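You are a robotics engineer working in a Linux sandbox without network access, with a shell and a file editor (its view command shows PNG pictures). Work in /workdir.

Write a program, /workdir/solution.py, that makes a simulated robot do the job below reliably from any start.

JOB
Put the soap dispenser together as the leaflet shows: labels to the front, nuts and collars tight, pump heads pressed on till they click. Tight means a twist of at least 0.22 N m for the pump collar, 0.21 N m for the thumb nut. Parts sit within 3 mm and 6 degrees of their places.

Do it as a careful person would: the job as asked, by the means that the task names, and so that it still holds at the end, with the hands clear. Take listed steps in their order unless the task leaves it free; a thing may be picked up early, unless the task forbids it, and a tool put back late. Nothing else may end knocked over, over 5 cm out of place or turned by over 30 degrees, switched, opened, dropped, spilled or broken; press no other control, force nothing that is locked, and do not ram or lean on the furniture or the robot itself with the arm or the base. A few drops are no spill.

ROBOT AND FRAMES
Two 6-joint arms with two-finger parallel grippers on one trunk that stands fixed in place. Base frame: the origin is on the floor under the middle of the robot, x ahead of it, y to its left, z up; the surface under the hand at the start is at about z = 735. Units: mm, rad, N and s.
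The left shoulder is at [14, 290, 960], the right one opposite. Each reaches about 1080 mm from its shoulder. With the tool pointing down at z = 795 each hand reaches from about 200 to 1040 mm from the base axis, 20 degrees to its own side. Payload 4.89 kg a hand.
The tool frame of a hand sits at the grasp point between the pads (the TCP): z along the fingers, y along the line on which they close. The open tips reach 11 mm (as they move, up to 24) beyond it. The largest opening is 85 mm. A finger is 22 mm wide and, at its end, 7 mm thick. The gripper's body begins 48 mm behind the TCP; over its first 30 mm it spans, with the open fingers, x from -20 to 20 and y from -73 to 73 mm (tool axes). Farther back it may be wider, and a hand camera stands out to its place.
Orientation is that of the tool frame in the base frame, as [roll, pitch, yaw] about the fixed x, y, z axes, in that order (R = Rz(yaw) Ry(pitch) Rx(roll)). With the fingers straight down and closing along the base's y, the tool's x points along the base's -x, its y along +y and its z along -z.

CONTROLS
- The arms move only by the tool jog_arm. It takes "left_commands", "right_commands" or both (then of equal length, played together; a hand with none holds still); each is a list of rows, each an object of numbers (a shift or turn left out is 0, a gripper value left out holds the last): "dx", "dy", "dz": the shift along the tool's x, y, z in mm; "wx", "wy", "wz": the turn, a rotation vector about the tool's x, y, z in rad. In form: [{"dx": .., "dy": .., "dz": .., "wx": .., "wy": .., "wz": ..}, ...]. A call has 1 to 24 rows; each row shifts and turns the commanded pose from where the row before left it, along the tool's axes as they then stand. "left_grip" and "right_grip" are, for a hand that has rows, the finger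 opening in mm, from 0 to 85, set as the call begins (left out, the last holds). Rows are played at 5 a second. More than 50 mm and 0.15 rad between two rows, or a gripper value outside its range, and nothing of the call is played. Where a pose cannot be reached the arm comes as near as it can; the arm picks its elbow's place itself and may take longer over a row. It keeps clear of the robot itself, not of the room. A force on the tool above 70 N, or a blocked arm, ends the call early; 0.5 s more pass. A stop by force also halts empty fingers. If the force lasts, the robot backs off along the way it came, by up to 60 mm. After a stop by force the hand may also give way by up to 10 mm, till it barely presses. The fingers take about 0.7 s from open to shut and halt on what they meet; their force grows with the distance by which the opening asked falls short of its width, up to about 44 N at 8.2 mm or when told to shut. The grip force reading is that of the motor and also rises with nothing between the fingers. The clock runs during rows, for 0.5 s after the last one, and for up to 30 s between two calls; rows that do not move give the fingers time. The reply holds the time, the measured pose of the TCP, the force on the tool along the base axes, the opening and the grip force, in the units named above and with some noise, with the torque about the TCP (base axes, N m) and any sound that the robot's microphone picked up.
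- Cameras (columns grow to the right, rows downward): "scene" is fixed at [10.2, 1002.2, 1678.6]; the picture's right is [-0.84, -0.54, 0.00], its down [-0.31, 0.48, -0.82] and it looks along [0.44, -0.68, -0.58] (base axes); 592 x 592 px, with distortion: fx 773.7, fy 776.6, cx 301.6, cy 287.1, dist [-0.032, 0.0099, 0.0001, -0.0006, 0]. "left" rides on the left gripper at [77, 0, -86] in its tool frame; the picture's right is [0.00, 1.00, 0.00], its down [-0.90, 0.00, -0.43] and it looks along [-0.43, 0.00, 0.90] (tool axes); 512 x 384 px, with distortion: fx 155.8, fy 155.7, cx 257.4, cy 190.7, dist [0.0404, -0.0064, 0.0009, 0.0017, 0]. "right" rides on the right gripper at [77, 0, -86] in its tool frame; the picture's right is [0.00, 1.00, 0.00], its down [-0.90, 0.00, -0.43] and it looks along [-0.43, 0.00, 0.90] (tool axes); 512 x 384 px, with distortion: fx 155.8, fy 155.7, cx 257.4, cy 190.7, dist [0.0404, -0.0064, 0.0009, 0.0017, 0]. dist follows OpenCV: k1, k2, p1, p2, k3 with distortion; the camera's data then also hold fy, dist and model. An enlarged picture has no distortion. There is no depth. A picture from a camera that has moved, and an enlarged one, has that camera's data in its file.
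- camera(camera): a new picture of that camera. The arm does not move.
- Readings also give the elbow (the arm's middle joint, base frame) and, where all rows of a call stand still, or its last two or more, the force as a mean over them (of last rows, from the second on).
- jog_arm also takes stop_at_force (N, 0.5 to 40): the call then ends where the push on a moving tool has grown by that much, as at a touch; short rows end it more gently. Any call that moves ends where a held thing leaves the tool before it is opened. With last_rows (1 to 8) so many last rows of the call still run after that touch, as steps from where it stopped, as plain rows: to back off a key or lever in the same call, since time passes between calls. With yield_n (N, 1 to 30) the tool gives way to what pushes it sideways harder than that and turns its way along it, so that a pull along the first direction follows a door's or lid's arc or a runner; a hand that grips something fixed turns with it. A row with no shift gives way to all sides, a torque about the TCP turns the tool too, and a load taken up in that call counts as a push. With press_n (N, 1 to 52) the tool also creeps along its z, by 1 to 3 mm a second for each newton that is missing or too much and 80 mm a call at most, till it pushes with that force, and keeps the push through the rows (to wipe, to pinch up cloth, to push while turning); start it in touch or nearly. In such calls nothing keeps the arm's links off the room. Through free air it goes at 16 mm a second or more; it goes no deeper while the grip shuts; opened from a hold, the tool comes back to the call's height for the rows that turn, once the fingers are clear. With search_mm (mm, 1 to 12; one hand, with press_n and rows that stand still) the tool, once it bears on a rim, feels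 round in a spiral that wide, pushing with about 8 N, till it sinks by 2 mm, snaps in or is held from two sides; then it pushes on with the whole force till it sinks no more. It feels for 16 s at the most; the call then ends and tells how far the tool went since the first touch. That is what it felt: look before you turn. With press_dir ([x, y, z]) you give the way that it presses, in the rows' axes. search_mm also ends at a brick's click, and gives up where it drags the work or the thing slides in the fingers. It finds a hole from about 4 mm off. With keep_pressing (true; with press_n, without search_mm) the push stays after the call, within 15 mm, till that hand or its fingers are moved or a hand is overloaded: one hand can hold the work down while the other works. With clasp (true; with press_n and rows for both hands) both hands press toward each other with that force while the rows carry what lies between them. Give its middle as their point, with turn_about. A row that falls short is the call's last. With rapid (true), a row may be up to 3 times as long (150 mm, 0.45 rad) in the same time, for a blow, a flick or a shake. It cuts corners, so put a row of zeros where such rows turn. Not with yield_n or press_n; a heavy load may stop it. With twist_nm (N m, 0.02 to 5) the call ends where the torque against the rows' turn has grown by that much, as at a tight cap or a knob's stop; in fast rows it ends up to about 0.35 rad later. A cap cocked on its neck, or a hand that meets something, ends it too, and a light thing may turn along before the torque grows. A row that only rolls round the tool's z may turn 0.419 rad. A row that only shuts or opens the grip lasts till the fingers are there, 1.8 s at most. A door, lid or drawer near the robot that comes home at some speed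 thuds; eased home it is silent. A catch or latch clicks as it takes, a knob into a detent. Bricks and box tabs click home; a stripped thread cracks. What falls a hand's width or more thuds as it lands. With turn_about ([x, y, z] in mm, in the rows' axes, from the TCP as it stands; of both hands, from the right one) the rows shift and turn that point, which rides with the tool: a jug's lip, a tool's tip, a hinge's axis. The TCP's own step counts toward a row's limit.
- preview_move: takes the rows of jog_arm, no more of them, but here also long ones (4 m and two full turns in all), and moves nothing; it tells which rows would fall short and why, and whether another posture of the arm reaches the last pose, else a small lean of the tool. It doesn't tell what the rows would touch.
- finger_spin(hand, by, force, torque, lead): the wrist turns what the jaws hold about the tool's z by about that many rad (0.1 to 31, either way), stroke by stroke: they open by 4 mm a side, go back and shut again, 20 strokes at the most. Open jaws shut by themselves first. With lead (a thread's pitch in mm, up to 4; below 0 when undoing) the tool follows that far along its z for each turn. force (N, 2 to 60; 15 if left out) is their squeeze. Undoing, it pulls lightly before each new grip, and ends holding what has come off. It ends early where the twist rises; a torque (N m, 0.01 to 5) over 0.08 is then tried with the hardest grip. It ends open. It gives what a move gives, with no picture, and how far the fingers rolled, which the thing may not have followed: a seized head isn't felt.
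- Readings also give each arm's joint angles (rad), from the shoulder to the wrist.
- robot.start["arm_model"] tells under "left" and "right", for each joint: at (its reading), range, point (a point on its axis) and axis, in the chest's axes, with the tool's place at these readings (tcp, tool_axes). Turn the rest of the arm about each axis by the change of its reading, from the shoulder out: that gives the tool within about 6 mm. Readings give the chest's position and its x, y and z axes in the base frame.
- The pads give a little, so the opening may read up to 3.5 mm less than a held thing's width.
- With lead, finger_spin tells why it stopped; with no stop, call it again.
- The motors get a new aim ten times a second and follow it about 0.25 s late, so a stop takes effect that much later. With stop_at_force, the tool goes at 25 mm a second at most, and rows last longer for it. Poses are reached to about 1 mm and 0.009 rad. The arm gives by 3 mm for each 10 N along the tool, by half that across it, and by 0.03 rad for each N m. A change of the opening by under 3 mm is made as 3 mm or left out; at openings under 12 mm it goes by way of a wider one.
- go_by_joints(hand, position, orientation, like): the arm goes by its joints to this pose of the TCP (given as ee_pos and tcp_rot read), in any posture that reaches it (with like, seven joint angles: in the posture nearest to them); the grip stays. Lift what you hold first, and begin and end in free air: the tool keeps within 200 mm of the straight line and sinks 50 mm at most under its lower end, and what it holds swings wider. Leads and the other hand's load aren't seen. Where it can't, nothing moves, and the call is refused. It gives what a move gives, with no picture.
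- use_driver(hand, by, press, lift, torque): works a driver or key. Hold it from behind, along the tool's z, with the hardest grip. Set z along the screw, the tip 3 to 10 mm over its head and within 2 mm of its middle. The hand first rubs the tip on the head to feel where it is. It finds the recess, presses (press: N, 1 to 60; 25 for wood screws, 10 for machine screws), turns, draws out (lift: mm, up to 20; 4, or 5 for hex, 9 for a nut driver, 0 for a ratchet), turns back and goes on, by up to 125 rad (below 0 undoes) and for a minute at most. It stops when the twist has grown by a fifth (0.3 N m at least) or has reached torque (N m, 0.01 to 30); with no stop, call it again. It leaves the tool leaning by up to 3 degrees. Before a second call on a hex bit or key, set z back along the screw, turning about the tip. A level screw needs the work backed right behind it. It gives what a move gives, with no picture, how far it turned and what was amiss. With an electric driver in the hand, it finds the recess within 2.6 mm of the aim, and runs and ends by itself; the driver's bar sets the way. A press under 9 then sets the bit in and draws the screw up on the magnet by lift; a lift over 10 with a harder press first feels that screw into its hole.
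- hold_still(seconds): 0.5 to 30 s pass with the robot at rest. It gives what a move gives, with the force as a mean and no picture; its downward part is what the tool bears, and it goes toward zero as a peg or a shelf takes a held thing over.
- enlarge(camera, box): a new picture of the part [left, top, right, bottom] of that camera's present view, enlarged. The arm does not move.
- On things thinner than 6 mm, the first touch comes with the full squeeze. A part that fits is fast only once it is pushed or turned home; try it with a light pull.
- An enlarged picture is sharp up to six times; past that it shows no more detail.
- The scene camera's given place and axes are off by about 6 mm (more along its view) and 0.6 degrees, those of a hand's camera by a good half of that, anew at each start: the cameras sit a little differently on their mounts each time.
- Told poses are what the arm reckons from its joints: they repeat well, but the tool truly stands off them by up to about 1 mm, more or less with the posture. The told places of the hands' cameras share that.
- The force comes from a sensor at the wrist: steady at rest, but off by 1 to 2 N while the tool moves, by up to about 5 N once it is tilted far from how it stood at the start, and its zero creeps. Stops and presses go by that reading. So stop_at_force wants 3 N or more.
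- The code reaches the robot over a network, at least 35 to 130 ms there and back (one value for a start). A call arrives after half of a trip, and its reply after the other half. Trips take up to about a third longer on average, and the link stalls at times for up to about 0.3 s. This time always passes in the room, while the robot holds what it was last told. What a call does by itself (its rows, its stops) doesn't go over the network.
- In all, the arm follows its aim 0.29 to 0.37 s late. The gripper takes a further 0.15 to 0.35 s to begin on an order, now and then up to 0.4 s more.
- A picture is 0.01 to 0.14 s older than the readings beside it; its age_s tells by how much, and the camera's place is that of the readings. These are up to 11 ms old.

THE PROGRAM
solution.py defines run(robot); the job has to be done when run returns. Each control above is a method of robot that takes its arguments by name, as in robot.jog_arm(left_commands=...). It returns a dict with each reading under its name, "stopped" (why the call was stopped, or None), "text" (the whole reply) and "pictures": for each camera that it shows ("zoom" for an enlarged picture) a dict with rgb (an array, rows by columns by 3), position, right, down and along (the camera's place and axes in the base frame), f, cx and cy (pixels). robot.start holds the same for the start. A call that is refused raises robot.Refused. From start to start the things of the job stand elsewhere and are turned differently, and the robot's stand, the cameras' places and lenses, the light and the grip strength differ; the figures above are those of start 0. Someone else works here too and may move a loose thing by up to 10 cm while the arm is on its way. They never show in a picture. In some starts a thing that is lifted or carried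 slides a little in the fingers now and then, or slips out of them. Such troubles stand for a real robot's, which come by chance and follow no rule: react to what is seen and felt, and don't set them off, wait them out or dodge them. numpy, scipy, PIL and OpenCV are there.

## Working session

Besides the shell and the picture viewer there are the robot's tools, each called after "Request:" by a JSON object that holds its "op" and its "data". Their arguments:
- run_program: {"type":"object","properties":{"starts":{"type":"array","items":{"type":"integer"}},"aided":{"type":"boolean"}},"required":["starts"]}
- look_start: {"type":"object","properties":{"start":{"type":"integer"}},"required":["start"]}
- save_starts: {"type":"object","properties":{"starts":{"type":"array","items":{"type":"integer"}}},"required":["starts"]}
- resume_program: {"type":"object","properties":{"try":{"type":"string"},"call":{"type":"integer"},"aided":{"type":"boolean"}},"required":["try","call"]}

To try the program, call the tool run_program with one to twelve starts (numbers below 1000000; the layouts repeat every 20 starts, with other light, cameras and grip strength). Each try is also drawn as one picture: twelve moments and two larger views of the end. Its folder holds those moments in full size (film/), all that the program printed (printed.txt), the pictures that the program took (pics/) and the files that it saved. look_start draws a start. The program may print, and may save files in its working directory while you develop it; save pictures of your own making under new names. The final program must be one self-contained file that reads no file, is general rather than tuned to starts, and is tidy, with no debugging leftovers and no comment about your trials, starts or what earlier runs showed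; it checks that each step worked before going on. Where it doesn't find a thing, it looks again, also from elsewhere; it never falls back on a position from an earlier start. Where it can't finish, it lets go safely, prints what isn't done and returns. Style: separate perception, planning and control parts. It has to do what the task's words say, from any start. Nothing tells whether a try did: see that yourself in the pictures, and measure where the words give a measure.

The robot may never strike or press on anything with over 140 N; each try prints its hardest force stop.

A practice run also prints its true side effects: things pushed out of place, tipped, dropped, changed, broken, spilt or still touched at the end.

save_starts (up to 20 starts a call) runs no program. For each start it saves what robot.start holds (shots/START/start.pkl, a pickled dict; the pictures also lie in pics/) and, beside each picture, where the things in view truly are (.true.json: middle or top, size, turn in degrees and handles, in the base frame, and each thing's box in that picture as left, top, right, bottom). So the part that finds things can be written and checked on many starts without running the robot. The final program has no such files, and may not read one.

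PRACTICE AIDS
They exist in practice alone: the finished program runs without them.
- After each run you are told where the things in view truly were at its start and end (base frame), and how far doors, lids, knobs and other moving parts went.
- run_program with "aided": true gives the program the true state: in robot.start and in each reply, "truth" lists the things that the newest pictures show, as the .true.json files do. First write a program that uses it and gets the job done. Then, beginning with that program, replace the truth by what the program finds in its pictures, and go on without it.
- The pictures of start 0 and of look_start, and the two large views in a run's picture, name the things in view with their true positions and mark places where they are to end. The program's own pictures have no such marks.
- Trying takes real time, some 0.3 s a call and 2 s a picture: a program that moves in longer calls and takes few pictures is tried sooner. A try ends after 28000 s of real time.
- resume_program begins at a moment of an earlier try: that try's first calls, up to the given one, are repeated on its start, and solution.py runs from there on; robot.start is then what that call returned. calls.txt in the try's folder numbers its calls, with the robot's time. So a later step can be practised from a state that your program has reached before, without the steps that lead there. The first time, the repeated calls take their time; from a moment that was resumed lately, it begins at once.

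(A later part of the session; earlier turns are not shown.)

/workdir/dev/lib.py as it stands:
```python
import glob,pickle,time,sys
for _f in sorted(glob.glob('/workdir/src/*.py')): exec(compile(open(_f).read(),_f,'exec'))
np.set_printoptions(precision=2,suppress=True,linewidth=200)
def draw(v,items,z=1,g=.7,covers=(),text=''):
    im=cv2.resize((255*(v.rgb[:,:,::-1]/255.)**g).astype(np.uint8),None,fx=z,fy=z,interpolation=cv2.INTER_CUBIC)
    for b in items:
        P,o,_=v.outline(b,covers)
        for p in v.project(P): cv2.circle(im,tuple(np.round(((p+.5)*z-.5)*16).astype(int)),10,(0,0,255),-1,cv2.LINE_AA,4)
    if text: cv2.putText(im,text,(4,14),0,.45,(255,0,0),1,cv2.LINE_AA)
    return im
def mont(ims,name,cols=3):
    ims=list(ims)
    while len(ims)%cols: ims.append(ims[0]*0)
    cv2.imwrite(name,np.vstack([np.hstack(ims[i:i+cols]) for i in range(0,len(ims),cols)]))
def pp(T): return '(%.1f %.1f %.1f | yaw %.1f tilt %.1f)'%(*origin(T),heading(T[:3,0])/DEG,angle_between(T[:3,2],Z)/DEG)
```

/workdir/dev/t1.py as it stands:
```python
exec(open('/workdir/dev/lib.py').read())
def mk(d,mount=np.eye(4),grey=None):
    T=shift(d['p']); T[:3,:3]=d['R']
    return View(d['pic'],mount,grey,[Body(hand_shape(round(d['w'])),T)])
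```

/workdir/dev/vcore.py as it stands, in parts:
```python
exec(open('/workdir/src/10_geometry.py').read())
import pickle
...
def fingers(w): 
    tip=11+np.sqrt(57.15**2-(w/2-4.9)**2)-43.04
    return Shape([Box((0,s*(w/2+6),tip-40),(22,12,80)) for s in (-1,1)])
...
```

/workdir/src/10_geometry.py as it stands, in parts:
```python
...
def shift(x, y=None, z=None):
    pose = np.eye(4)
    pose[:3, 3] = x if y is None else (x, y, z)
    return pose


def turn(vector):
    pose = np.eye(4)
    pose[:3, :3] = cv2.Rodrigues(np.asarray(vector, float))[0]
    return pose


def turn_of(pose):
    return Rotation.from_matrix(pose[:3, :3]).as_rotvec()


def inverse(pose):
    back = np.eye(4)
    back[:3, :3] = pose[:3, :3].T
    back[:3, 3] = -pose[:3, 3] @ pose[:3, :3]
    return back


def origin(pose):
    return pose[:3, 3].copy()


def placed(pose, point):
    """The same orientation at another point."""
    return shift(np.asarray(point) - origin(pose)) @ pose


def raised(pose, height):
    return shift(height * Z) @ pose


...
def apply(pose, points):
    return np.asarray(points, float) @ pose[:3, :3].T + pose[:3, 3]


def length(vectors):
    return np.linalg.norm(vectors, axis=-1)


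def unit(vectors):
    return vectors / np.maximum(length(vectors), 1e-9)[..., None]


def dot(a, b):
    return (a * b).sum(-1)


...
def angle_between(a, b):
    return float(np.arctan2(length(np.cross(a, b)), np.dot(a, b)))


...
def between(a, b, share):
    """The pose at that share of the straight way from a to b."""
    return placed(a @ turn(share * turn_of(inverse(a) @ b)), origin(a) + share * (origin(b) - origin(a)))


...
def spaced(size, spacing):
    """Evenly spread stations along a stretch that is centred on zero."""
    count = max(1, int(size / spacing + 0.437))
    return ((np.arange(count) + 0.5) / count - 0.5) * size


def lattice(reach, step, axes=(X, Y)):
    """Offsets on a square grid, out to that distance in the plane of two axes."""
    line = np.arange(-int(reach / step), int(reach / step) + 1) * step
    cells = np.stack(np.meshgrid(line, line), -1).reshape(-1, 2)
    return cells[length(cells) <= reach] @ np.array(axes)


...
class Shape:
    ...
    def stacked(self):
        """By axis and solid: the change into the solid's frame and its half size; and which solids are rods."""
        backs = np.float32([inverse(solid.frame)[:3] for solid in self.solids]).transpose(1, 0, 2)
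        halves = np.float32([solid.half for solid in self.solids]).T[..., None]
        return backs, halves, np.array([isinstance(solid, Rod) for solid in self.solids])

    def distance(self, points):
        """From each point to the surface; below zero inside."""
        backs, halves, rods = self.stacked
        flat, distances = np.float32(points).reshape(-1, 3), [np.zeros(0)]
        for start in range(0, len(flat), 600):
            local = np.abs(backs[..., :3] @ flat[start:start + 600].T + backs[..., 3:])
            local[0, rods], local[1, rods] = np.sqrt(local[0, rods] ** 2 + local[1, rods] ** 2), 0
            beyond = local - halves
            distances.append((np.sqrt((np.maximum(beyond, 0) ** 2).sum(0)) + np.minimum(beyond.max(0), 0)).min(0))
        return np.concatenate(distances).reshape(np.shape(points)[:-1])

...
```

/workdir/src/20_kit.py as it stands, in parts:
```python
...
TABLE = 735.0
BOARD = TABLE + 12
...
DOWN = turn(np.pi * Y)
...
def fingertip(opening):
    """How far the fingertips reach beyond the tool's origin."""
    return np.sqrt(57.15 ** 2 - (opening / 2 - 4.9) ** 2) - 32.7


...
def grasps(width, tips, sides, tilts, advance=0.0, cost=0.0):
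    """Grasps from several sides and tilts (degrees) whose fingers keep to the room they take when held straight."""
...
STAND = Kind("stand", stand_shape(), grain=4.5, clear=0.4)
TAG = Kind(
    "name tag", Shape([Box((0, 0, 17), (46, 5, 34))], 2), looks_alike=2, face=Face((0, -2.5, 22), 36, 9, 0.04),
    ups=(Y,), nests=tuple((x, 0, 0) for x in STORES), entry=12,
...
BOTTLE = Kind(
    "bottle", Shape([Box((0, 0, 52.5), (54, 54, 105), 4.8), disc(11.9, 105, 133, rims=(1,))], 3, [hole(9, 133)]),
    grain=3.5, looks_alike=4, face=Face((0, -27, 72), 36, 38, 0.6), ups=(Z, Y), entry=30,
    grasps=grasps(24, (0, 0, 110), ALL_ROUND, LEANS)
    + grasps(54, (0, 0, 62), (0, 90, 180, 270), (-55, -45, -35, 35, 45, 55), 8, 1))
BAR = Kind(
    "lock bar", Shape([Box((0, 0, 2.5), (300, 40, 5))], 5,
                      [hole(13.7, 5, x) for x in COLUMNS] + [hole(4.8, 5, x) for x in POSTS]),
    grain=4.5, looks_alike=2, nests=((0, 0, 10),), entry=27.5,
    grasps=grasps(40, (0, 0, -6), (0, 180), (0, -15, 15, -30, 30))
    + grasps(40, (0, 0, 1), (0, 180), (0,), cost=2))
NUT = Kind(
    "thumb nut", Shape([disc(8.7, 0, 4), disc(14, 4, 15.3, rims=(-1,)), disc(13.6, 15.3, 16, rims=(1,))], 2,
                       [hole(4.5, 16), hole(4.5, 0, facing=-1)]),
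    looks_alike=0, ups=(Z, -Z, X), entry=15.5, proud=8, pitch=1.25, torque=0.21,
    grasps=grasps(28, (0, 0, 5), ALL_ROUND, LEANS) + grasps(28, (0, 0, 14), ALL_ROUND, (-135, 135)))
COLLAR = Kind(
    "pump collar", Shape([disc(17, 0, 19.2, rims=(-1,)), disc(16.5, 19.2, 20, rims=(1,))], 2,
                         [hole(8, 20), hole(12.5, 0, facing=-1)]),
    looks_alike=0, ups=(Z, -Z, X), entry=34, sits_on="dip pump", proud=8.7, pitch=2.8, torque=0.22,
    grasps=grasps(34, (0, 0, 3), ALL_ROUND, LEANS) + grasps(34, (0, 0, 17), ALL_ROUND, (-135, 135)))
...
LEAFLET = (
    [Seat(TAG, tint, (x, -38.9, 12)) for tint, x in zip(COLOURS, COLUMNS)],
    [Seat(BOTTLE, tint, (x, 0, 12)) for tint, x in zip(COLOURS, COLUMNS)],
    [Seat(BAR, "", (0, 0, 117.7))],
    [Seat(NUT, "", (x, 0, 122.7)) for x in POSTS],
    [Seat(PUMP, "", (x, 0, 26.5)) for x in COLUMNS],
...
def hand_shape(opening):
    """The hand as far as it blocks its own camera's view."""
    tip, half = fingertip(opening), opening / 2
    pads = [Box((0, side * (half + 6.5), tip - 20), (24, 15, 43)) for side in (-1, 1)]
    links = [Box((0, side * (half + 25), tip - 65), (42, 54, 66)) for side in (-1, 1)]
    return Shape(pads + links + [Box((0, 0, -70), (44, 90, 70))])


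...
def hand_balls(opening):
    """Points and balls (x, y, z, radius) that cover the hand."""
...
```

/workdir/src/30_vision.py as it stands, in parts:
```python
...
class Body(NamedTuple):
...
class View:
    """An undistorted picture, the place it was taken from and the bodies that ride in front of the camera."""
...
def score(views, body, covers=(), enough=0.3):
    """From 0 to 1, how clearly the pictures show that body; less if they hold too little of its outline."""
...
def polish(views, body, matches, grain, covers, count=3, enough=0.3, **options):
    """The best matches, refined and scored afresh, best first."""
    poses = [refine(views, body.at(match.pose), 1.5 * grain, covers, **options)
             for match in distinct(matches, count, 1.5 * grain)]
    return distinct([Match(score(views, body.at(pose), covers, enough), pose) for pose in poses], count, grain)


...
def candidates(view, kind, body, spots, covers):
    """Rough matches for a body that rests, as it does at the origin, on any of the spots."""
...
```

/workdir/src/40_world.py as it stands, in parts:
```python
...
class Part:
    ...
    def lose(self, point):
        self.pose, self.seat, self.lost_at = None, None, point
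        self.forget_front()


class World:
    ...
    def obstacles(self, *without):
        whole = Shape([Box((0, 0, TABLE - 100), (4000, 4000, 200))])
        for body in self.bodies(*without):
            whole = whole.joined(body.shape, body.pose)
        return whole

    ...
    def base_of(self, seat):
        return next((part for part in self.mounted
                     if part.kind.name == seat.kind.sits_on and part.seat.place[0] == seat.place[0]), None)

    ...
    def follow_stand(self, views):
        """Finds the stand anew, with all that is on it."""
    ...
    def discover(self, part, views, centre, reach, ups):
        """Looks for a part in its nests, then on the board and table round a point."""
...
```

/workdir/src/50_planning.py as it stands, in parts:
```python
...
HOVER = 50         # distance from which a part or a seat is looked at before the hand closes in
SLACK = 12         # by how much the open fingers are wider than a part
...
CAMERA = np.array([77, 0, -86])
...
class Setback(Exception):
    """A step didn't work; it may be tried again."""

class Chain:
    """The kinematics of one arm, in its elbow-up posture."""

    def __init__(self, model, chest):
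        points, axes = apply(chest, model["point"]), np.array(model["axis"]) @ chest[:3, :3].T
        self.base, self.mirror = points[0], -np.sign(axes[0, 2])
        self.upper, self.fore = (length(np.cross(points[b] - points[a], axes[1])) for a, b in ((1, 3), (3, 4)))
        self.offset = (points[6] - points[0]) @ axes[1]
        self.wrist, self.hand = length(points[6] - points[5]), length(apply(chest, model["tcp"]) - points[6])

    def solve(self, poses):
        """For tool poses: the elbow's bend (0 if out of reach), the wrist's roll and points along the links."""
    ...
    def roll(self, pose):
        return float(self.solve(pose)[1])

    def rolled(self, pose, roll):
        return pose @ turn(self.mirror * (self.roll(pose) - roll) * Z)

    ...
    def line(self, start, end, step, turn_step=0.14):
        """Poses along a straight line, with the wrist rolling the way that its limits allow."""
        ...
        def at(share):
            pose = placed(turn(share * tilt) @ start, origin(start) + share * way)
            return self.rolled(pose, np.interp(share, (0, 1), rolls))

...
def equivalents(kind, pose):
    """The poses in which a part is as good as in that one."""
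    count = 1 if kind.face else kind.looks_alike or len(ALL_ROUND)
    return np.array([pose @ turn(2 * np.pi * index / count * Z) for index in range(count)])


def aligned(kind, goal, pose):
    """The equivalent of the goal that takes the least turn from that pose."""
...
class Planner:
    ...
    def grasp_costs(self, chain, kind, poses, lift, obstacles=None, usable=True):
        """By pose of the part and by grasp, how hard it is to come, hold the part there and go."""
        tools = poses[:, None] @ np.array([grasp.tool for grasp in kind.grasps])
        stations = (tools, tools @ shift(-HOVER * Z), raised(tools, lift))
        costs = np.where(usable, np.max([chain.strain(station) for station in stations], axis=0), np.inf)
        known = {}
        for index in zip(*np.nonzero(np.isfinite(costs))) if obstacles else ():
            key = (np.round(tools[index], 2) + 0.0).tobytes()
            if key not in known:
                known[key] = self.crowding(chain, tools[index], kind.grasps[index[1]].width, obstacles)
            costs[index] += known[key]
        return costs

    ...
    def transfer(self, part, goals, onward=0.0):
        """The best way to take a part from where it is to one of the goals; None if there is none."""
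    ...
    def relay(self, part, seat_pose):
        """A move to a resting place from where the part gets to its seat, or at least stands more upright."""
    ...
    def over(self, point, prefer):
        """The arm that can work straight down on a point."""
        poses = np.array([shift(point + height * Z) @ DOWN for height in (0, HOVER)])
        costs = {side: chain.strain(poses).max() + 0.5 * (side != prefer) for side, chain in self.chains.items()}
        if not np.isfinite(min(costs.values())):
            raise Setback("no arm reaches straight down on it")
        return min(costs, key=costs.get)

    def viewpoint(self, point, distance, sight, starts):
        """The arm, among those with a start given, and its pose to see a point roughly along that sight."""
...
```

```bash
cd /workdir && sed -i 's/36, 9, 0.04)/36, 9, 0.22)/' src/20_kit.py && cat > src/60_arm.py <<'E'
# =============================================================================
# Control: one arm with its hand and camera
# =============================================================================


def row(start, end):
    step = inverse(start) @ end
    return dict(zip(("dx", "dy", "dz", "wx", "wy", "wz"), map(float, (*origin(step), *turn_of(step)))))


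class Arm:
    def __init__(self, robot, side):
        self.robot, self.side = robot, side
        chest = shift(robot.start["chest position"])
        self.chain = Chain(robot.start["arm_model"][side], chest)
        self.lens = robot.start["pictures"][side]
        self.mount, self.grey = np.eye(4), None
        self.part = self.grasp = self.hold = None  # what it holds, how, and the part's pose in the tool's frame
        self.read(robot.start)
        self.aim = self.first_pose = self.pose
        self.home = shift(400, 450 * self.chain.mirror, TABLE + 345) @ DOWN

    def read(self, reply):
        self.reply = reply
        self.pose = shift(self.reading("ee_pos")) @ turn(Rotation.from_euler("xyz", self.reading("tcp_rot")).as_rotvec())
        self.opening = self.reading("grip_width")

    def reading(self, name):
        return self.reply[f"{self.side}_{name}"]

    @property
    def load(self):
        return self.part.body.at(self.pose @ self.hold)

    def balls(self, opening):
        """Points and balls that cover the hand and its load."""
        balls = hand_balls(round(opening))
        if self.part:
            points = apply(self.hold, self.part.kind.shape.points[::3])
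            balls = np.vstack([balls, np.column_stack([points, np.zeros(len(points))])])
        return balls

    def play(self, path, opening=None, **options):
        """Goes through the poses; tells whether it got to the end."""
        if opening is not None:
            options[f"{self.side}_grip"] = float(np.clip(opening, 0, 85))
        for first in range(0, len(path), 24):
            poses = [self.aim, *path[first:first + 24]]
            rows = [row(start, end) for start, end in itertools.pairwise(poses)]
            self.read(self.robot.jog_arm(**{f"{self.side}_commands": rows}, **options))
            self.aim = self.pose if self.reply["stopped"] else poses[-1]
            if self.part and self.opening < self.grasp.width - 6:
                part, middle, self.part = self.part, self.load.middle, None
                part.lose(middle)
                raise Setback(f"the {part} slipped out of the fingers")
            if self.reply["stopped"]:
                return False
        return True

    def follow(self, path, opening=None):
        """Goes through poses in free air."""
        if not self.play(path, opening):
            raise Setback(f"the {self.side} arm was stopped: {self.reply['stopped']}")
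        distance, angle = gap(self.pose, self.aim)
        if distance > 2 or angle > 0.02:
            self.aim = self.pose
        if distance > 10:
            raise Setback(f"the {self.side} arm fell short of its goal")

    def move(self, goal, step=30, opening=None):
        self.follow(self.chain.line(self.aim, goal, step), opening)

    def settle(self, goal):
        """Goes to a pose and trims out what it misses it by; returns that trim, for the moves that follow."""
        self.follow(self.chain.line(self.aim, goal, 20) + [goal])
        trim = shift(origin(goal) - origin(self.pose))
        self.play([trim @ self.aim])
        return self.aim @ inverse(goal)

    def feel(self, goal, force, step=3):
        """Goes straight toward the goal till it pushes with that force; tells whether it met something."""
        start = self.aim
        if self.play(self.chain.line(start, goal, step), stop_at_force=force):
            return False
        way = origin(goal) - origin(start)
        on_line = between(start, goal, np.clip((origin(self.pose) - origin(start)) @ way / max(way @ way, 1e-6), 0, 1))
        if gap(on_line, self.pose)[0] < 2:
            self.aim = on_line
        return True

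    def grip(self, opening):
        self.play([self.aim], opening)

    def look(self, point, radius):
        """A picture that is enlarged as far as a ball round the point allows."""
        lens = self.lens
        offset = apply(self.first_pose @ inverse(self.pose), point) - lens["position"]
        depth = max(offset @ lens["along"], 30)
        slope = np.array([offset @ lens["right"], offset @ lens["down"]]) / depth
        size = np.array(lens["rgb"].shape[1::-1])
        half = size * np.clip(lens["f"] * radius / depth * np.sqrt(1 + slope @ slope) / size[1], 1 / 12, 1 / 2)
        centre = np.clip(lens["f"] * slope + (lens["cx"], lens["cy"]), half, size - half)
        reply = self.robot.enlarge(camera=self.side, box=[float(edge) for edge in (*centre - half, *centre + half)])
        view = View(reply["pictures"]["zoom"], self.mount, self.grey, [Body(hand_shape(round(self.opening)), self.pose)])
        self.grey = view.grey
        return view
E
cat > src/70_scout.py <<'E'
# =============================================================================
# Control: moving about and looking round
# =============================================================================

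SURVEY = {"left": ((0, 100), (-330, -30), (-380, 170)), "right": ((280, 80),)}  # in the bench's frame
USUAL_AREAS = {STAND: (0, 120, 110), BOTTLE: (-350, 50, 350), NUT: (-300, 40, 200), COLLAR: (-300, 40, 200)}
OTHER_AREA = (300, 70, 170)
WHOLE_TABLE = [(x, y) for x in (-600, -300, 0, 300, 600) for y in (-180, 170)]


class Scout:
    """Takes the arms from place to place, one at a time, and keeps the world model up to date."""

    def __init__(self, robot):
        self.world = World()
        self.arms = {side: Arm(robot, side) for side in ("left", "right")}
        self.planner = Planner(self.world, {side: arm.chain for side, arm in self.arms.items()})

    def travel(self, arm, goal, opening=None):
        for other in self.arms.values():
            if other is not arm and goal is not arm.home and gap(other.pose, other.home)[0] > 20:
                self.travel(other, other.home)
        balls = arm.balls(max(arm.opening, opening or 0))
        route = self.planner.route(arm.side, arm.aim, goal, balls, self.world.obstacles(arm.part), 35 if arm.part else 48)
        arm.follow(route, opening)

    def view(self, point, radius, distance=230, sight=(0.3, 0, -1), sides=("left", "right")):
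        """Takes an empty hand to where it sees the point, and looks."""
        starts = {side: self.arms[side].pose for side in sides}
        side, pose = self.planner.viewpoint(point, distance, np.array(sight, float), starts)
        arm = self.arms[side]
        self.travel(arm, pose, None if arm.part else 85)
        return arm.look(point, radius)

    def overview(self, x, y, sides=("left", "right")):
        return self.view(apply(self.world.bench.pose, (x, y, 0)), 265, 430, (0.2, 0, -1), sides)

    def survey(self):
        """Calibrates both cameras on the lock bar, then finds the bench and all that lies in its usual area."""
        world, views = self.world, []
        for side, arm in self.arms.items():
            self.calibrate(arm)
            if world.bench.pose is None:
                level = placed(world.bar.pose, np.r_[world.bar.pose[:2, 3], BOARD])
                world.bench.pose = level if level[0, 1] > 0 else level @ turn(np.pi * Z)
            views += [self.overview(x, y, [side]) for x, y in SURVEY[side]]
        world.follow(world.bench, [views[0], views[-1]])
        for part in world.missing:
            x, y, reach = USUAL_AREAS.get(part.kind, OTHER_AREA)
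            centre = apply(world.bench.pose, (x, y, 0))
            near = [view for view in views if length((origin(view.pose) - centre)[:2]) < reach + 120]
            if near:
                world.discover(part, near, centre, reach, part.kind.ups if part.kind is BOTTLE else part.kind.ups[:1])
        for part in world.missing:
            self.search(part)

    def calibrate(self, arm):
        """Finds out how the camera sits on the hand from views of the lock bar, which is flat and sharp-edged."""
        mirror, bar = arm.chain.mirror, self.world.bar
        for x, y in ((600, 200), (560, 0), (680, 300), (500, -100)):
            self.travel(arm, shift(x, y * mirror, TABLE + 395) @ turn(-0.15 * Y) @ DOWN, 85)
            view = arm.look(np.array([x, y * mirror, BOARD]), 1000)
            spots = (x, 0, BOARD + BAR.nests[0][2]) + lattice(330, BAR.grain)
            rough = candidates(view, BAR, bar.body.at(np.eye(4)), spots, ())
            match = polish([view], bar.body, rough, BAR.grain, (), 8, 0.7)[0]
            if match.score < BAR.clear:
                continue
            views = []
            for yaw, aside in ((-1.7, 50), (0, 70), (0, -70), (1.7, -50)):
                hand = turn(mirror * yaw * Z) @ DOWN
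                eye = np.array([-0.45 * 255, aside, 255])
                self.travel(arm, placed(hand, origin(match.pose) - hand[:3, :3] @ (CAMERA + eye)))
                views.append(arm.look(origin(match.pose), 150))
            mount, body = calibrate(views, bar.body.at(match.pose))
            if all(score([view], body) > BAR.clear for view in views):
                arm.mount, bar.pose = arm.mount @ mount, body.pose
                return
        raise Setback("the lock bar wasn't found")

    def search(self, part):
        """Looks for a part where it went missing, from several sides, and then all over the table."""
        world = self.world
        if part.lost_at is not None:
            centre, views = np.r_[part.lost_at[:2], BOARD], []
            for sights in (((0.25, 0.3, -1), (0.25, -0.3, -1)), ((-0.3, 0, -1),)):
                views += [self.view(centre, 200, 340, sight) for sight in sights]
                if world.discover(part, views, centre, 180, part.kind.ups):
                    return
        for x, y in WHOLE_TABLE:
            views = [self.overview(x + offset, y) for offset in (-70, 70)]
            if world.discover(part, views, apply(world.bench.pose, (x, y, 0)), 260, part.kind.ups):
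                return
        raise GiveUp(f"the {part} is nowhere to be seen")

    def find_front(self, part):
        """Looks at an upright part from its sides till its front is known."""
        for _ in range(4):
            if part.front_known:
                return
            normals = [-part.side(side)[:3, 1] for side in range(part.kind.looks_alike) if side not in part.blank]
            normals.sort(key=lambda normal: normal[0])
            facing = normals[0] + sum(normal for normal in normals[1:2] if normal @ normals[0] > -0.5)
            view = self.view(part.body.middle, 1.6 * part.kind.shape.radius, 240, -unit(facing) - 1.1 * Z)
            if not self.world.follow(part, [view]):
                part.lose(part.body.middle)
                raise Setback(f"the {part} isn't where it was")
        if not part.front_known:
            raise Setback(f"the front of the {part} can't be made out")

    def find_stand(self, arm, point):
        """Updates the stand's pose from where the arm is, and returns a close view of a point on the stand."""
        stand = self.world.stand
        views = [arm.look(stand.body.middle, 170), arm.look(point, 40)]
        if arm.part:
            for view in views:
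                view.blinds.append(arm.load)
        if not self.world.follow_stand(views):
            for sight in ((0.3, 0, -1), (0.2, 0.4, -1), (0.2, -0.4, -1)):
                view = self.view(stand.body.middle, 260, 360, sight, [arm.side])
                view.blinds += [arm.load] if arm.part else []
                if self.world.follow_stand([view]):
                    return None
            raise Setback("the stand can't be made out")
        return views[1]
E
cat > src/80_job.py <<'E'
# =============================================================================
# Control: the job
# =============================================================================

SQUEEZE = 10  # asking for that much less than a part's width gives the full grip
NUDGES = [np.zeros(3)] * 2 + [radius * np.array([np.cos(angle), np.sin(angle), 0])
                              for radius, count in ((0.9, 6), (1.8, 10)) for angle in spaced(2 * np.pi, 2 * np.pi / count)]


class Assembler:
    def __init__(self, robot):
        self.scout = Scout(robot)
        self.world, self.planner, self.arms = self.scout.world, self.scout.planner, self.scout.arms
        self.arm = self.arms["left"]  # the one that worked last
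        self.done = []

    def assemble(self):
        self.scout.survey()
        for step in LEAFLET:
            for seat in step:
                self.fit(seat)
                self.done.append(seat)

    def fit(self, seat):
        """Gets a part onto its seat and fastens it, whatever happens to it on the way."""
        for _ in range(12):
            try:
                part = self.part_for(seat)
                if part.seat is None:
                    self.bring(part, seat)
                if part.seat is not None:
                    return self.fasten(part)
            except Setback as setback:
                print(f"Trying again: {setback}.")
                self.free_hand()
        raise GiveUp(f"the {seat.kind.name} doesn't go on")

    def part_for(self, seat):
        parts = [part for part in self.world.parts
                 if (part.kind, part.tint) == (seat.kind, seat.tint) and part.seat in (None, seat)]
        for part in parts:
            if part.pose is None:
                self.scout.search(part)
        return min(parts, key=lambda part: gap(part.pose, self.world.seat_pose(seat))[0])

    def bring(self, part, seat):
        """Takes a part to its seat or, if no single grasp does, to a resting place on the way."""
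        upright = part.pose[2, 2] > 0.9
        if upright:
            self.scout.find_front(part)
        seat_pose = self.world.seat_pose(seat)
        direct = self.planner.transfer(part, equivalents(part.kind, seat_pose)) if upright else None
        plan = direct or self.planner.relay(part, seat_pose)
        if plan is None:
            part.lose(part.body.middle)
            raise Setback(f"there is no room to take the {part}")
        self.arm = self.arms[plan.side]
        self.pick(part, plan.grasp)
        if direct:
            self.mount(seat, plan.goal)
        else:
            self.set_down(plan.goal)

    def pick(self, part, grasp):
        arm, kind, planned = self.arm, part.kind, part.pose
        self.scout.travel(arm, planned @ grasp.tool @ shift(-HOVER * Z), grasp.width + SLACK)
        if not self.world.follow(part, [arm.look(part.body.middle, 1.3 * kind.shape.radius)]):
            part.lose(part.body.middle)
            raise Setback(f"the {part} isn't where it was")
        distance, angle = gap(planned @ grasp.tool, part.pose @ grasp.tool)
        if distance > 5 or angle > 0.15:
            raise Setback(f"the {part} has moved")
        tool = part.pose @ grasp.tool
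        trim = arm.settle(tool @ shift(-(HOVER - 10) * Z))
        if arm.feel(trim @ tool, 8, 5) and gap(arm.pose, tool)[0] > 2:
            arm.move(tool @ shift(-HOVER * Z))
            raise Setback(f"the fingers met something at the {part}")
        arm.grip(grasp.width - SQUEEZE)
        if not -4.5 < arm.opening - grasp.width < 2:
            arm.grip(grasp.width + SLACK)
            arm.move(tool @ shift(-HOVER * Z))
            raise Setback(f"the fingers missed the {part}")
        arm.part, arm.grasp, arm.hold = part, grasp, squared(inverse(arm.pose) @ part.pose, kind, grasp)
        arm.move(raised(arm.aim, kind.entry + 15), 15)

    def check_hold(self):
        """Looks whether the part has slid in the fingers."""
        arm = self.arm
        load = arm.load
        match = find_in_hand(arm.look(load.middle, load.shape.radius + 8), arm.part.kind, load, arm.pose)
        distance, angle = gap(match.pose, load.pose)
        if match.score > arm.part.kind.clear and (distance > 1.5 or angle > 2 * DEG):
            arm.hold = inverse(arm.pose) @ match.pose

    def mount(self, seat, goal):
        """Puts the held part onto its seat and lets go of it."""
        arm, world, part, kind = self.arm, self.world, self.arm.part, seat.kind
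        for _ in range(4):
            hover = raised(goal, kind.entry + HOVER) @ inverse(arm.hold)
            self.scout.travel(arm, hover)
            self.check_hold()
            view = self.scout.find_stand(arm, origin(goal) + kind.entry * Z)
            if view and world.base_of(seat):
                world.follow(world.base_of(seat), [view], 2)
            goal = aligned(kind, world.seat_pose(seat), goal)
            distance, angle = gap(hover, raised(goal, kind.entry + HOVER) @ inverse(arm.hold))
            if view and distance < 8 and angle < 0.1 and self.insert(goal @ inverse(arm.hold)):
                break
        else:
            raise Setback(f"the {part} doesn't go in")
        self.release(raised(goal, kind.proud))
        distance, angle = gap(part.pose, raised(aligned(kind, goal, part.pose), kind.proud))
        if distance > 2.5 or angle > 4 * DEG:
            raise Setback(f"the {part} doesn't sit right")
        part.seat = seat

    def insert(self, seated):
        """Lowers the held part, trying a little to the sides if it catches; tells whether it went in."""
        arm, kind = self.arm, self.arm.part.kind
        arm.move(raised(seated, kind.entry + HOVER))
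        height = kind.entry + 3
        trim = arm.settle(raised(seated, height))
        for index, nudge in enumerate(NUDGES):
            aim = shift(nudge) @ trim @ seated
            if index:
                arm.play([raised(arm.aim, 2), raised(aim, height + 2)])
            arm.feel(raised(aim, kind.proud - 1.5), 9 if index else 6)
            height = arm.pose[2, 3] - seated[2, 3]
            if height < kind.proud + 3:
                return True
        arm.move(raised(seated, kind.entry + HOVER), 15)
        return False

    def set_down(self, goal):
        arm, kind = self.arm, self.arm.part.kind
        self.scout.travel(arm, raised(goal, kind.entry + 25) @ inverse(arm.hold))
        self.check_hold()
        tool = goal @ inverse(arm.hold)
        arm.move(raised(tool, kind.entry + 25))
        trim = arm.settle(raised(tool, kind.entry + 3))
        arm.feel(trim @ raised(tool, -4), 4)
        self.release(goal)

    def release(self, expected):
        """Lets go, backs away and looks where the part has come to rest."""
        arm = self.arm
        part, arm.part = arm.part, None
        part.pose = expected
        arm.grip(arm.grasp.width + SLACK)
        arm.move(arm.aim @ shift(-HOVER * Z), 20)
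        if not self.world.follow(part, [arm.look(part.body.middle, 1.3 * part.kind.shape.radius)], 8):
            part.lose(part.body.middle)
            raise Setback(f"the {part} isn't where it was put")

    def free_hand(self):
        """Sets down what the hand still holds."""
        arm = self.arm
        if arm.part:
            raise GiveUp("holding")

    def fasten(self, part):
        if part.kind.pitch:
            self.screw(part)
        elif part.kind.proud:
            self.press(part)

    def screw(self, part):
        """Turns a nut or collar down its thread, stroke by stroke, till it is tight."""
        kind, grasp = part.kind, part.kind.grasps[0]
        seated = placed(part.pose, np.r_[part.pose[:2, 3], self.world.seat_pose(part.seat)[2, 3]])
        tool = placed(DOWN, origin(seated @ grasp.tool))
        arm = self.arm = self.arms[self.planner.over(origin(tool), self.arm.side)]
        wound = arm.chain.rolled(tool, 2.8 * arm.chain.mirror)
        height = part.pose[2, 3] - seated[2, 3]
        self.scout.travel(arm, raised(wound, height + 35), grasp.width + 8)
        trim = arm.settle(raised(wound, height + 25))
        arm.feel(trim @ raised(wound, height), 8, 5)
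        for _ in range(12):
            arm.grip(grasp.width - SQUEEZE)
            before = arm.pose[2, 3]
            free_turn = np.clip((height - 1.2) / kind.pitch * 2 * np.pi, 0, 5.6)
            loose = self.twist(free_turn, 0.4, kind.pitch, 0.25) if free_turn > 0.4 else True
            left = arm.chain.mirror * arm.chain.roll(arm.aim) + 2.8
            while left > 0.2:
                loose = self.twist(left, 0.15, kind.pitch, 0.3)
                left = arm.chain.mirror * arm.chain.roll(arm.aim) + 2.8
                if not loose:
                    break
            height += arm.pose[2, 3] - before
            if not loose:
                for _ in range(4):
                    self.twist(0.05, 0.05, kind.pitch, 1)
            arm.grip(grasp.width + 8)
            if not loose and height < 2:
                break
            arm.play(arm.chain.line(arm.aim, arm.chain.rolled(arm.aim, 2.8 * arm.chain.mirror), 30, 0.4))
            arm.play([trim @ raised(wound, height)])
        part.pose = seated
        arm.move(raised(arm.aim, HOVER))

    def twist(self, angle, step, pitch, torque):
        arm, count = self.arm, int(np.ceil(angle / step))
        advance = turn(angle / count * Z) @ shift(angle / count * pitch / (2 * np.pi) * Z)
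        path = [arm.aim @ np.linalg.matrix_power(advance, index + 1) for index in range(count)]
        return arm.play(path, twist_nm=torque)

    def press(self, part):
        """Presses a pump head down with the shut fingers till it clicks."""
        seated = raised(part.pose, -part.kind.proud)
        point = apply(seated, (0, 0, 23 + fingertip(0)))
        arm = self.arm = self.arms[self.planner.over(point, self.arm.side)]
        tool = placed(DOWN, point)
        self.scout.travel(arm, raised(tool, 25), 0)
        trim = arm.settle(raised(tool, 12))
        arm.feel(trim @ raised(tool, -5), 10, 2)
        for _ in range(10):
            arm.play([raised(arm.aim, -1.5), raised(arm.aim, -3)])
            if "snap" in arm.reply["text"] or arm.reading("contact_force")[2] > 50:
                break
        part.pose = seated
        arm.move(raised(tool, HOVER))

    def withdraw(self):
        for arm in (self.arm, *self.arms.values()):
            self.scout.travel(arm, arm.home)


def run(robot):
    assembler = Assembler(robot)
    try:
        assembler.assemble()
    except (GiveUp, Setback, robot.Refused) as reason:
        print(f"Giving up: {reason}.")
    assembler.withdraw()
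E
python3 - <<'E'
s=open('/workdir/src/50_planning.py').read()
s=s.replace('''class Chain:''','''class GiveUp(Exception):
    """The job can't be finished."""


class Chain:''')
open('/workdir/src/50_planning.py','w').write(s)
E
cat > dev/t5.py <<'E'
exec(open('/workdir/dev/t1.py').read())
W={**pickle.load(open('dev/w1.pkl','rb')),**pickle.load(open('dev/w2.pkl','rb'))}
st=pickle.load(open('shots/0/start.pkl','rb'))
class R: start=st
arms={s:Arm(R,s) for s in ('left','right')}
for s,a in arms.items(): print(vars(a.chain),a.chain.solve(a.pose)[:2],st[s+'_joint angles'])
for s in map(int,sys.argv[1:]):
    w=World()
    for p,T in zip((w.bench,w.stand,*w.parts),W[s]): p.pose=T
    pl=Planner(w,{k:a.chain for k,a in arms.items()}); print(s)
    for seat in itertools.chain(*LEAFLET):
        S=w.seat_pose(seat)
        p=min([p for p in w.parts if (p.kind,p.tint)==seat[:2] and not p.seat],key=lambda p:gap(p.pose,S)[0]); line='  %s:'%p
        for _ in range(3):
            t=time.time(); d=pl.transfer(p,equivalents(p.kind,S)) if p.pose[2,2]>.9 else None; r=d or pl.relay(p,S)
            if not r: line+=' NONE'; break
            a=arms[r.side]; A=p.pose@r.grasp.tool; B=r.goal@r.grasp.tool
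            a.part,a.hold=p,inverse(r.grasp.tool)
            try: rt=pl.route(r.side,raised(A,p.kind.entry+15),raised(B,p.kind.entry+50),a.balls(r.grasp.width),w.obstacles(p),35); rt='%d rows z%.0f'%(len(rt),max(x[2,3] for x in rt))
            except Setback: rt='NOROUTE'
            line+=' [%s %s w%d tilt %.0f/%.0f roll %.1f/%.1f cost %.1f %s %.1fs]'%('direct' if d else 'relay'+pp(r.goal),r.side,r.grasp.width,angle_between(A[:3,2],-Z)/DEG,angle_between(B[:3,2],-Z)/DEG,a.chain.roll(A),a.chain.roll(B),r.cost,rt,time.time()-t)
            p.pose=r.goal
            if d: break
        print(line); p.pose=S; p.seat=seat
E
python3 dev/t5.py 100 101 114
```

```text
{'base': array([ 60. , 420. , 959.9]), 'mirror': np.float64(1.0), 'upper': np.float64(424.9838270010829), 'fore': np.float64(392.018088097654), 'offset': np.float64(-134.03277999999997), 'wrist': np.float64(141.3555446383338), 'hand': np.float64(142.1000703729595)} (np.float64(1.9045177261502066), np.float64(0.33864670287148596)) [0.34, 0.215, 0.0, 1.632, 1.848, 1.571, 0.34]
{'base': array([  60. , -420. ,  959.9]), 'mirror': np.float64(-1.0), 'upper': np.float64(424.99206161195957), 'fore': np.float64(391.9064389697505), 'offset': np.float64(133.92404), 'wrist': np.float64(141.46314007542745), 'hand': np.float64(142.10059816904374)} (np.float64(2.2274429886134133), np.float64(-0.20991555547745563)) [-0.206, -0.204, 0.0, 1.939, 1.738, 1.571, -0.209]
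100
  green name tag: [direct right w46 tilt 0/0 roll -0.4/0.4 cost 1.7 20 rows z922 0.0s]
  orange name tag: [direct right w46 tilt 0/0 roll -0.0/0.3 cost 1.7 14 rows z922 0.0s]
  purple name tag: [direct right w46 tilt 0/0 roll -0.2/0.2 cost 1.6 14 rows z922 0.0s]
  green bottle: [direct right w24 tilt 0/0 roll -0.4/-0.6 cost 0.9 14 rows z1053 0.2s]
  orange bottle: [relay(503.2 431.6 735.0 | yaw -30.0 tilt 0.0) left w24 tilt 47/45 roll -2.8/0.3 cost 4.7 28 rows z950 1.0s] [direct left w24 tilt 0/0 roll -0.1/-0.3 cost 0.9 23 rows z1053 0.2s]
  purple bottle: [relay(698.2 401.6 735.0 | yaw -60.0 tilt 0.0) left w24 tilt 60/30 roll 0.7/0.3 cost 4.4 23 rows z951 1.0s] [direct left w24 tilt 0/0 roll -0.7/-0.4 cost 1.0 23 rows z1053 0.2s]
  lock bar: [direct left w40 tilt 0/0 roll -0.9/-1.0 cost 3.7 11 rows z966 0.0s]
  thumb nut: [direct right w28 tilt 0/0 roll -0.0/-0.8 cost 1.1 12 rows z964 0.2s]
  thumb nut: [direct left w28 tilt 0/0 roll 0.1/-0.6 cost 1.1 21 rows z964 0.2s]
  dip pump: [direct right w14 tilt 0/0 roll -0.0/-0.1 cost 1.4 12 rows z1089 0.2s]
  dip pump: [direct right w14 tilt 0/0 roll 0.1/0.1 cost 1.4 12 rows z1089 0.1s]
  dip pump: [direct right w14 tilt 0/0 roll -0.0/-0.1 cost 1.4 12 rows z1089 0.1s]
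  pump collar: [direct left w34 tilt 0/0 roll 0.0/-0.4 cost 1.2 11 rows z988 0.2s]
  pump collar: [direct left w34 tilt 0/0 roll 0.1/-0.0 cost 1.2 15 rows z988 0.2s]
  pump collar: [direct left w34 tilt 0/0 roll -0.0/-0.2 cost 1.2 20 rows z988 0.2s]
  pump head: [direct right w26 tilt 15/15 roll -0.3/0.2 cost 1.4 16 rows z1014 0.1s]
  pump head: [direct right w26 tilt 15/15 roll -0.2/0.3 cost 1.5 16 rows z1014 0.1s]
  pump head: [direct right w26 tilt 15/15 roll -0.8/-0.1 cost 1.5 16 rows z1014 0.0s]
101
  green name tag: [direct left w46 tilt 15/15 roll -2.3/0.4 cost 2.8 32 rows z962 0.1s]
  orange name tag: [direct left w46 tilt 15/15 roll -2.5/0.3 cost 2.4 32 rows z962 0.1s]
  purple name tag: [direct left w46 tilt 0/0 roll -2.4/0.3 cost 1.8 30 rows z942 0.0s]
  green bottle: [relay(630.3 513.2 735.0 | yaw 120.0 tilt 0.0) left w24 tilt 60/30 roll 1.0/0.1 cost 4.4 26 rows z951 2.7s] [direct left w24 tilt 0/0 roll -0.9/-0.6 cost 1.0 24 rows z1053 0.2s]
  orange bottle: [direct left w24 tilt 0/0 roll 0.9/-1.2 cost 1.0 24 rows z1033 0.2s]
  purple bottle: [relay(510.3 303.2 735.0 | yaw 30.0 tilt 0.0) right w24 tilt 47/45 roll 0.7/-1.3 cost 4.5 23 rows z950 1.9s] [direct right w24 tilt 0/0 roll 0.3/-1.1 cost 0.9 16 rows z1053 0.2s]
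  lock bar: NONE
  thumb nut: [direct left w28 tilt 0/0 roll 0.0/-0.8 cost 1.1 18 rows z964 0.2s]
  thumb nut: [direct left w28 tilt 0/0 roll -0.1/-1.1 cost 1.2 16 rows z964 0.2s]
  dip pump: [direct right w14 tilt 0/0 roll 0.1/0.0 cost 1.4 9 rows z1089 0.1s]
  dip pump: [direct right w14 tilt 0/0 roll 0.0/-0.1 cost 1.4 13 rows z1089 0.1s]
  dip pump: [direct right w14 tilt 0/0 roll -0.1/-0.0 cost 1.4 18 rows z1109 0.1s]
  pump collar: [direct left w34 tilt 0/0 roll 0.9/-0.3 cost 1.7 18 rows z988 0.2s]
  pump collar: [direct left w34 tilt 0/0 roll -0.0/0.1 cost 1.2 15 rows z988 0.1s]
  pump collar: [direct left w34 tilt 0/0 roll 0.1/-0.5 cost 1.2 15 rows z988 0.1s]
  pump head: [direct right w26 tilt 0/0 roll 0.6/-2.3 cost 1.8 30 rows z1012 0.1s]
  pump head: [direct right w26 tilt 0/0 roll 0.5/-2.2 cost 1.7 30 rows z1012 0.0s]
  pump head: [direct right w26 tilt 15/15 roll -0.7/-2.2 cost 1.8 23 rows z1014 0.0s]
114
  green name tag: [direct left w46 tilt 0/0 roll 0.7/0.1 cost 1.7 20 rows z922 0.0s]
  orange name tag: [direct left w46 tilt 0/0 roll 0.6/0.2 cost 1.8 14 rows z922 0.0s]
  purple name tag: [direct right w46 tilt 0/0 roll 0.2/0.4 cost 1.6 14 rows z922 0.0s]
  green bottle: [direct left w24 tilt 0/0 roll -0.0/-0.9 cost 0.9 19 rows z1053 0.2s]
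  orange bottle: [direct left w24 tilt 0/0 roll 0.1/-1.3 cost 0.9 22 rows z1053 0.2s]
  purple bottle: [direct left w24 tilt 0/0 roll -1.1/-0.7 cost 1.0 16 rows z1053 0.2s]
  lock bar: [direct left w40 tilt 0/0 roll -1.3/-1.3 cost 3.8 11 rows z966 0.0s]
  thumb nut: [direct left w28 tilt 0/0 roll 0.1/-1.3 cost 1.2 18 rows z964 0.1s]
  thumb nut: [direct left w28 tilt 0/0 roll -0.1/-0.9 cost 1.1 21 rows z964 0.1s]
  dip pump: [direct left w14 tilt 0/0 roll -0.1/0.1 cost 1.8 12 rows z1089 0.2s]
  dip pump: [direct right w14 tilt 15/15 roll 0.1/-0.1 cost 1.8 12 rows z1091 0.1s]
  dip pump: [direct right w14 tilt 0/0 roll 0.0/-0.1 cost 1.4 12 rows z1089 0.1s]
  pump collar: [direct left w34 tilt 0/0 roll -0.4/-0.7 cost 1.2 11 rows z988 0.1s]
  pump collar: [direct left w34 tilt 0/0 roll 0.0/-0.0 cost 1.1 15 rows z988 0.1s]
  pump collar: [direct left w34 tilt 0/0 roll -0.1/-0.5 cost 1.2 20 rows z988 0.1s]
  pump head: [direct left w26 tilt 15/15 roll 0.3/-0.1 cost 1.4 16 rows z1014 0.1s]
  pump head: [direct right w26 tilt 15/15 roll -0.1/0.2 cost 1.5 16 rows z1014 0.1s]
  pump head: [direct right w26 tilt 0/0 roll 0.1/-2.2 cost 1.1 27 rows z1012 0.1s]
```

```bash
cd /workdir && python3 - <<'E'
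def sub(f,a,b):
    s=open(f).read(); assert a in s,(f,a); open(f,'w').write(s.replace(a,b))
P='src/50_planning.py'
sub(P,'''        self.wrist, self.hand = length(points[6] - points[5]), length(apply(chest, model["tcp"]) - points[6])
''','''        self.wrist = abs((points[6] - points[5]) @ axes[5])
        self.hand = abs((apply(chest, model["tcp"]) - points[5]) @ axes[6])
''')
sub(P,'''        known = {}
''','''        levers = (poses @ shift(kind.shape.middle))[:, None, :3, 3] - (tools @ shift(15 * Z))[..., :3, 3]
        costs += np.maximum(abs(dot(np.cross(levers, Z), tools[..., :3, 1])) - 15, 0) / 8
        known = {}
''')
sub('src/20_kit.py','''    grasps=grasps(40, (0, 0, -6), (0, 180), (0, -15, 15, -30, 30))
    + grasps(40, (0, 0, 1), (0, 180), (0,), cost=2))''','''    grasps=[grasp for x in (0, -39, 39) for grasp in grasps(40, (x, 0, 0.6), (0, 180), (0,))])''')
G='src/10_geometry.py'
sub(G,'''        """By axis and solid: the change into the solid's frame and its half size; and which solids are rods."""''','''        """For all solids at once: the changes into their frames, half sizes, fillets, and which are rods."""''')
sub(G,'''        return backs, halves, np.array(''','''        fillets = np.float32([[solid.fillet] for solid in self.solids])
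        return backs, halves, fillets, np.array(''')
sub(G,'''        backs, halves, rods = self.stacked''','''        backs, halves, fillets, rods = self.stacked''')
sub(G,'''            beyond = local - halves
            distances.append((np.sqrt((np.maximum(beyond, 0) ** 2).sum(0)) + np.minimum(beyond.max(0), 0)).min(0))
''','''            beyond = local - (halves - fillets)
            outside = np.sqrt((np.maximum(beyond, 0) ** 2).sum(0))
            distances.append((outside + np.minimum(beyond.max(0), 0) - fillets).min(0))
''')
E
cat > dev/sub.py <<'E'
def sub(f,a,b):
    import glob
    f=glob.glob('/workdir/src/%s*'%f)[0] if f.isdigit() else f
    s=open(f).read(); assert s.count(a)>=1,(f,a); open(f,'w').write(s.replace(a,b))
def cut(f,a,b,new):
    import glob
    f=glob.glob('/workdir/src/%s*'%f)[0] if f.isdigit() else f
    s=open(f).read(); i=s.index(a); j=s.index(b,i+1) if b else len(s); open(f,'w').write(s[:i]+new+s[j:])
E
python3 dev/t5.py 100 101 114 108 115 110 | grep -v "tilt 0/0"
```

```text
{'base': array([ 60. , 420. , 959.9]), 'mirror': np.float64(1.0), 'upper': np.float64(424.9838270010829), 'fore': np.float64(392.018088097654), 'offset': np.float64(-134.03277999999997), 'wrist': np.float64(99.93777000000006), 'hand': np.float64(242.0761)} (np.float64(1.6323553255987684), np.float64(0.3385482551140925)) [0.34, 0.215, 0.0, 1.632, 1.848, 1.571, 0.34]
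{'base': array([  60. , -420. ,  959.9]), 'mirror': np.float64(-1.0), 'upper': np.float64(424.99206161195957), 'fore': np.float64(391.9064389697505), 'offset': np.float64(133.92404), 'wrist': np.float64(100.04690999999998), 'hand': np.float64(242.11868000000018)} (np.float64(1.938739411415404), np.float64(-0.2096828004693197)) [-0.206, -0.204, 0.0, 1.939, 1.738, 1.571, -0.209]
100
  pump head: [direct right w26 tilt 15/15 roll -0.3/0.2 cost 1.4 16 rows z1014 0.1s]
  pump head: [direct right w26 tilt 15/15 roll -0.2/0.3 cost 1.5 16 rows z1014 0.1s]
  pump head: [direct right w26 tilt 15/15 roll -0.8/-0.1 cost 1.5 16 rows z1014 0.0s]
101
  green name tag: NONE
  lock bar: NONE
  dip pump: [direct right w14 tilt 15/15 roll -0.1/0.2 cost 1.9 18 rows z1111 0.1s]
  pump head: [direct right w26 tilt 45/45 roll 1.7/-0.0 cost 4.0 24 rows z1013 0.0s]
114
  dip pump: [direct left w14 tilt 15/15 roll -0.1/0.1 cost 2.2 12 rows z1091 0.1s]
  dip pump: [direct right w14 tilt 30/30 roll 0.1/-0.1 cost 2.5 12 rows z1092 0.1s]
  dip pump: [direct right w14 tilt 15/15 roll 0.0/-0.1 cost 1.8 12 rows z1091 0.1s]
  pump head: [direct left w26 tilt 15/15 roll 0.3/-0.1 cost 1.4 16 rows z1014 0.1s]
  pump head: [direct left w26 tilt 15/15 roll 0.3/-0.0 cost 1.5 16 rows z1014 0.1s]
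108
  orange bottle: NONE
  purple bottle: NONE
  dip pump: [direct left w14 tilt 15/15 roll 0.0/-0.1 cost 1.8 12 rows z1091 0.1s]
  pump head: [direct left w26 tilt 15/15 roll 0.4/-0.1 cost 1.4 16 rows z1014 0.1s]
  pump head: [direct right w26 tilt 15/15 roll -0.5/-0.0 cost 1.4 16 rows z1014 0.1s]
  pump head: [direct right w26 tilt 15/15 roll -0.3/0.2 cost 1.4 16 rows z1014 0.1s]
115
  green bottle: NONE
  dip pump: [direct right w14 tilt 15/15 roll -0.0/0.1 cost 1.8 12 rows z1091 0.1s]
  dip pump: [direct right w14 tilt 15/15 roll 0.1/-0.0 cost 1.8 12 rows z1091 0.1s]
  pump head: [direct left w26 tilt 15/15 roll 0.3/-0.1 cost 1.4 16 rows z1014 0.1s]
  pump head: [direct right w26 tilt 15/15 roll -0.4/-0.0 cost 1.4 16 rows z1014 0.1s]
  pump head: [direct right w26 tilt 15/15 roll -0.3/0.2 cost 1.4 16 rows z1014 0.1s]
110
  pump head: [direct left w26 tilt 15/15 roll 0.4/0.0 cost 1.4 16 rows z1014 0.1s]
  pump head: [direct right w26 tilt 15/15 roll -0.3/0.2 cost 1.5 16 rows z1014 0.1s]
  pump head: [direct right w26 tilt 15/15 roll -0.5/0.1 cost 1.5 16 rows z1014 0.1s]
```

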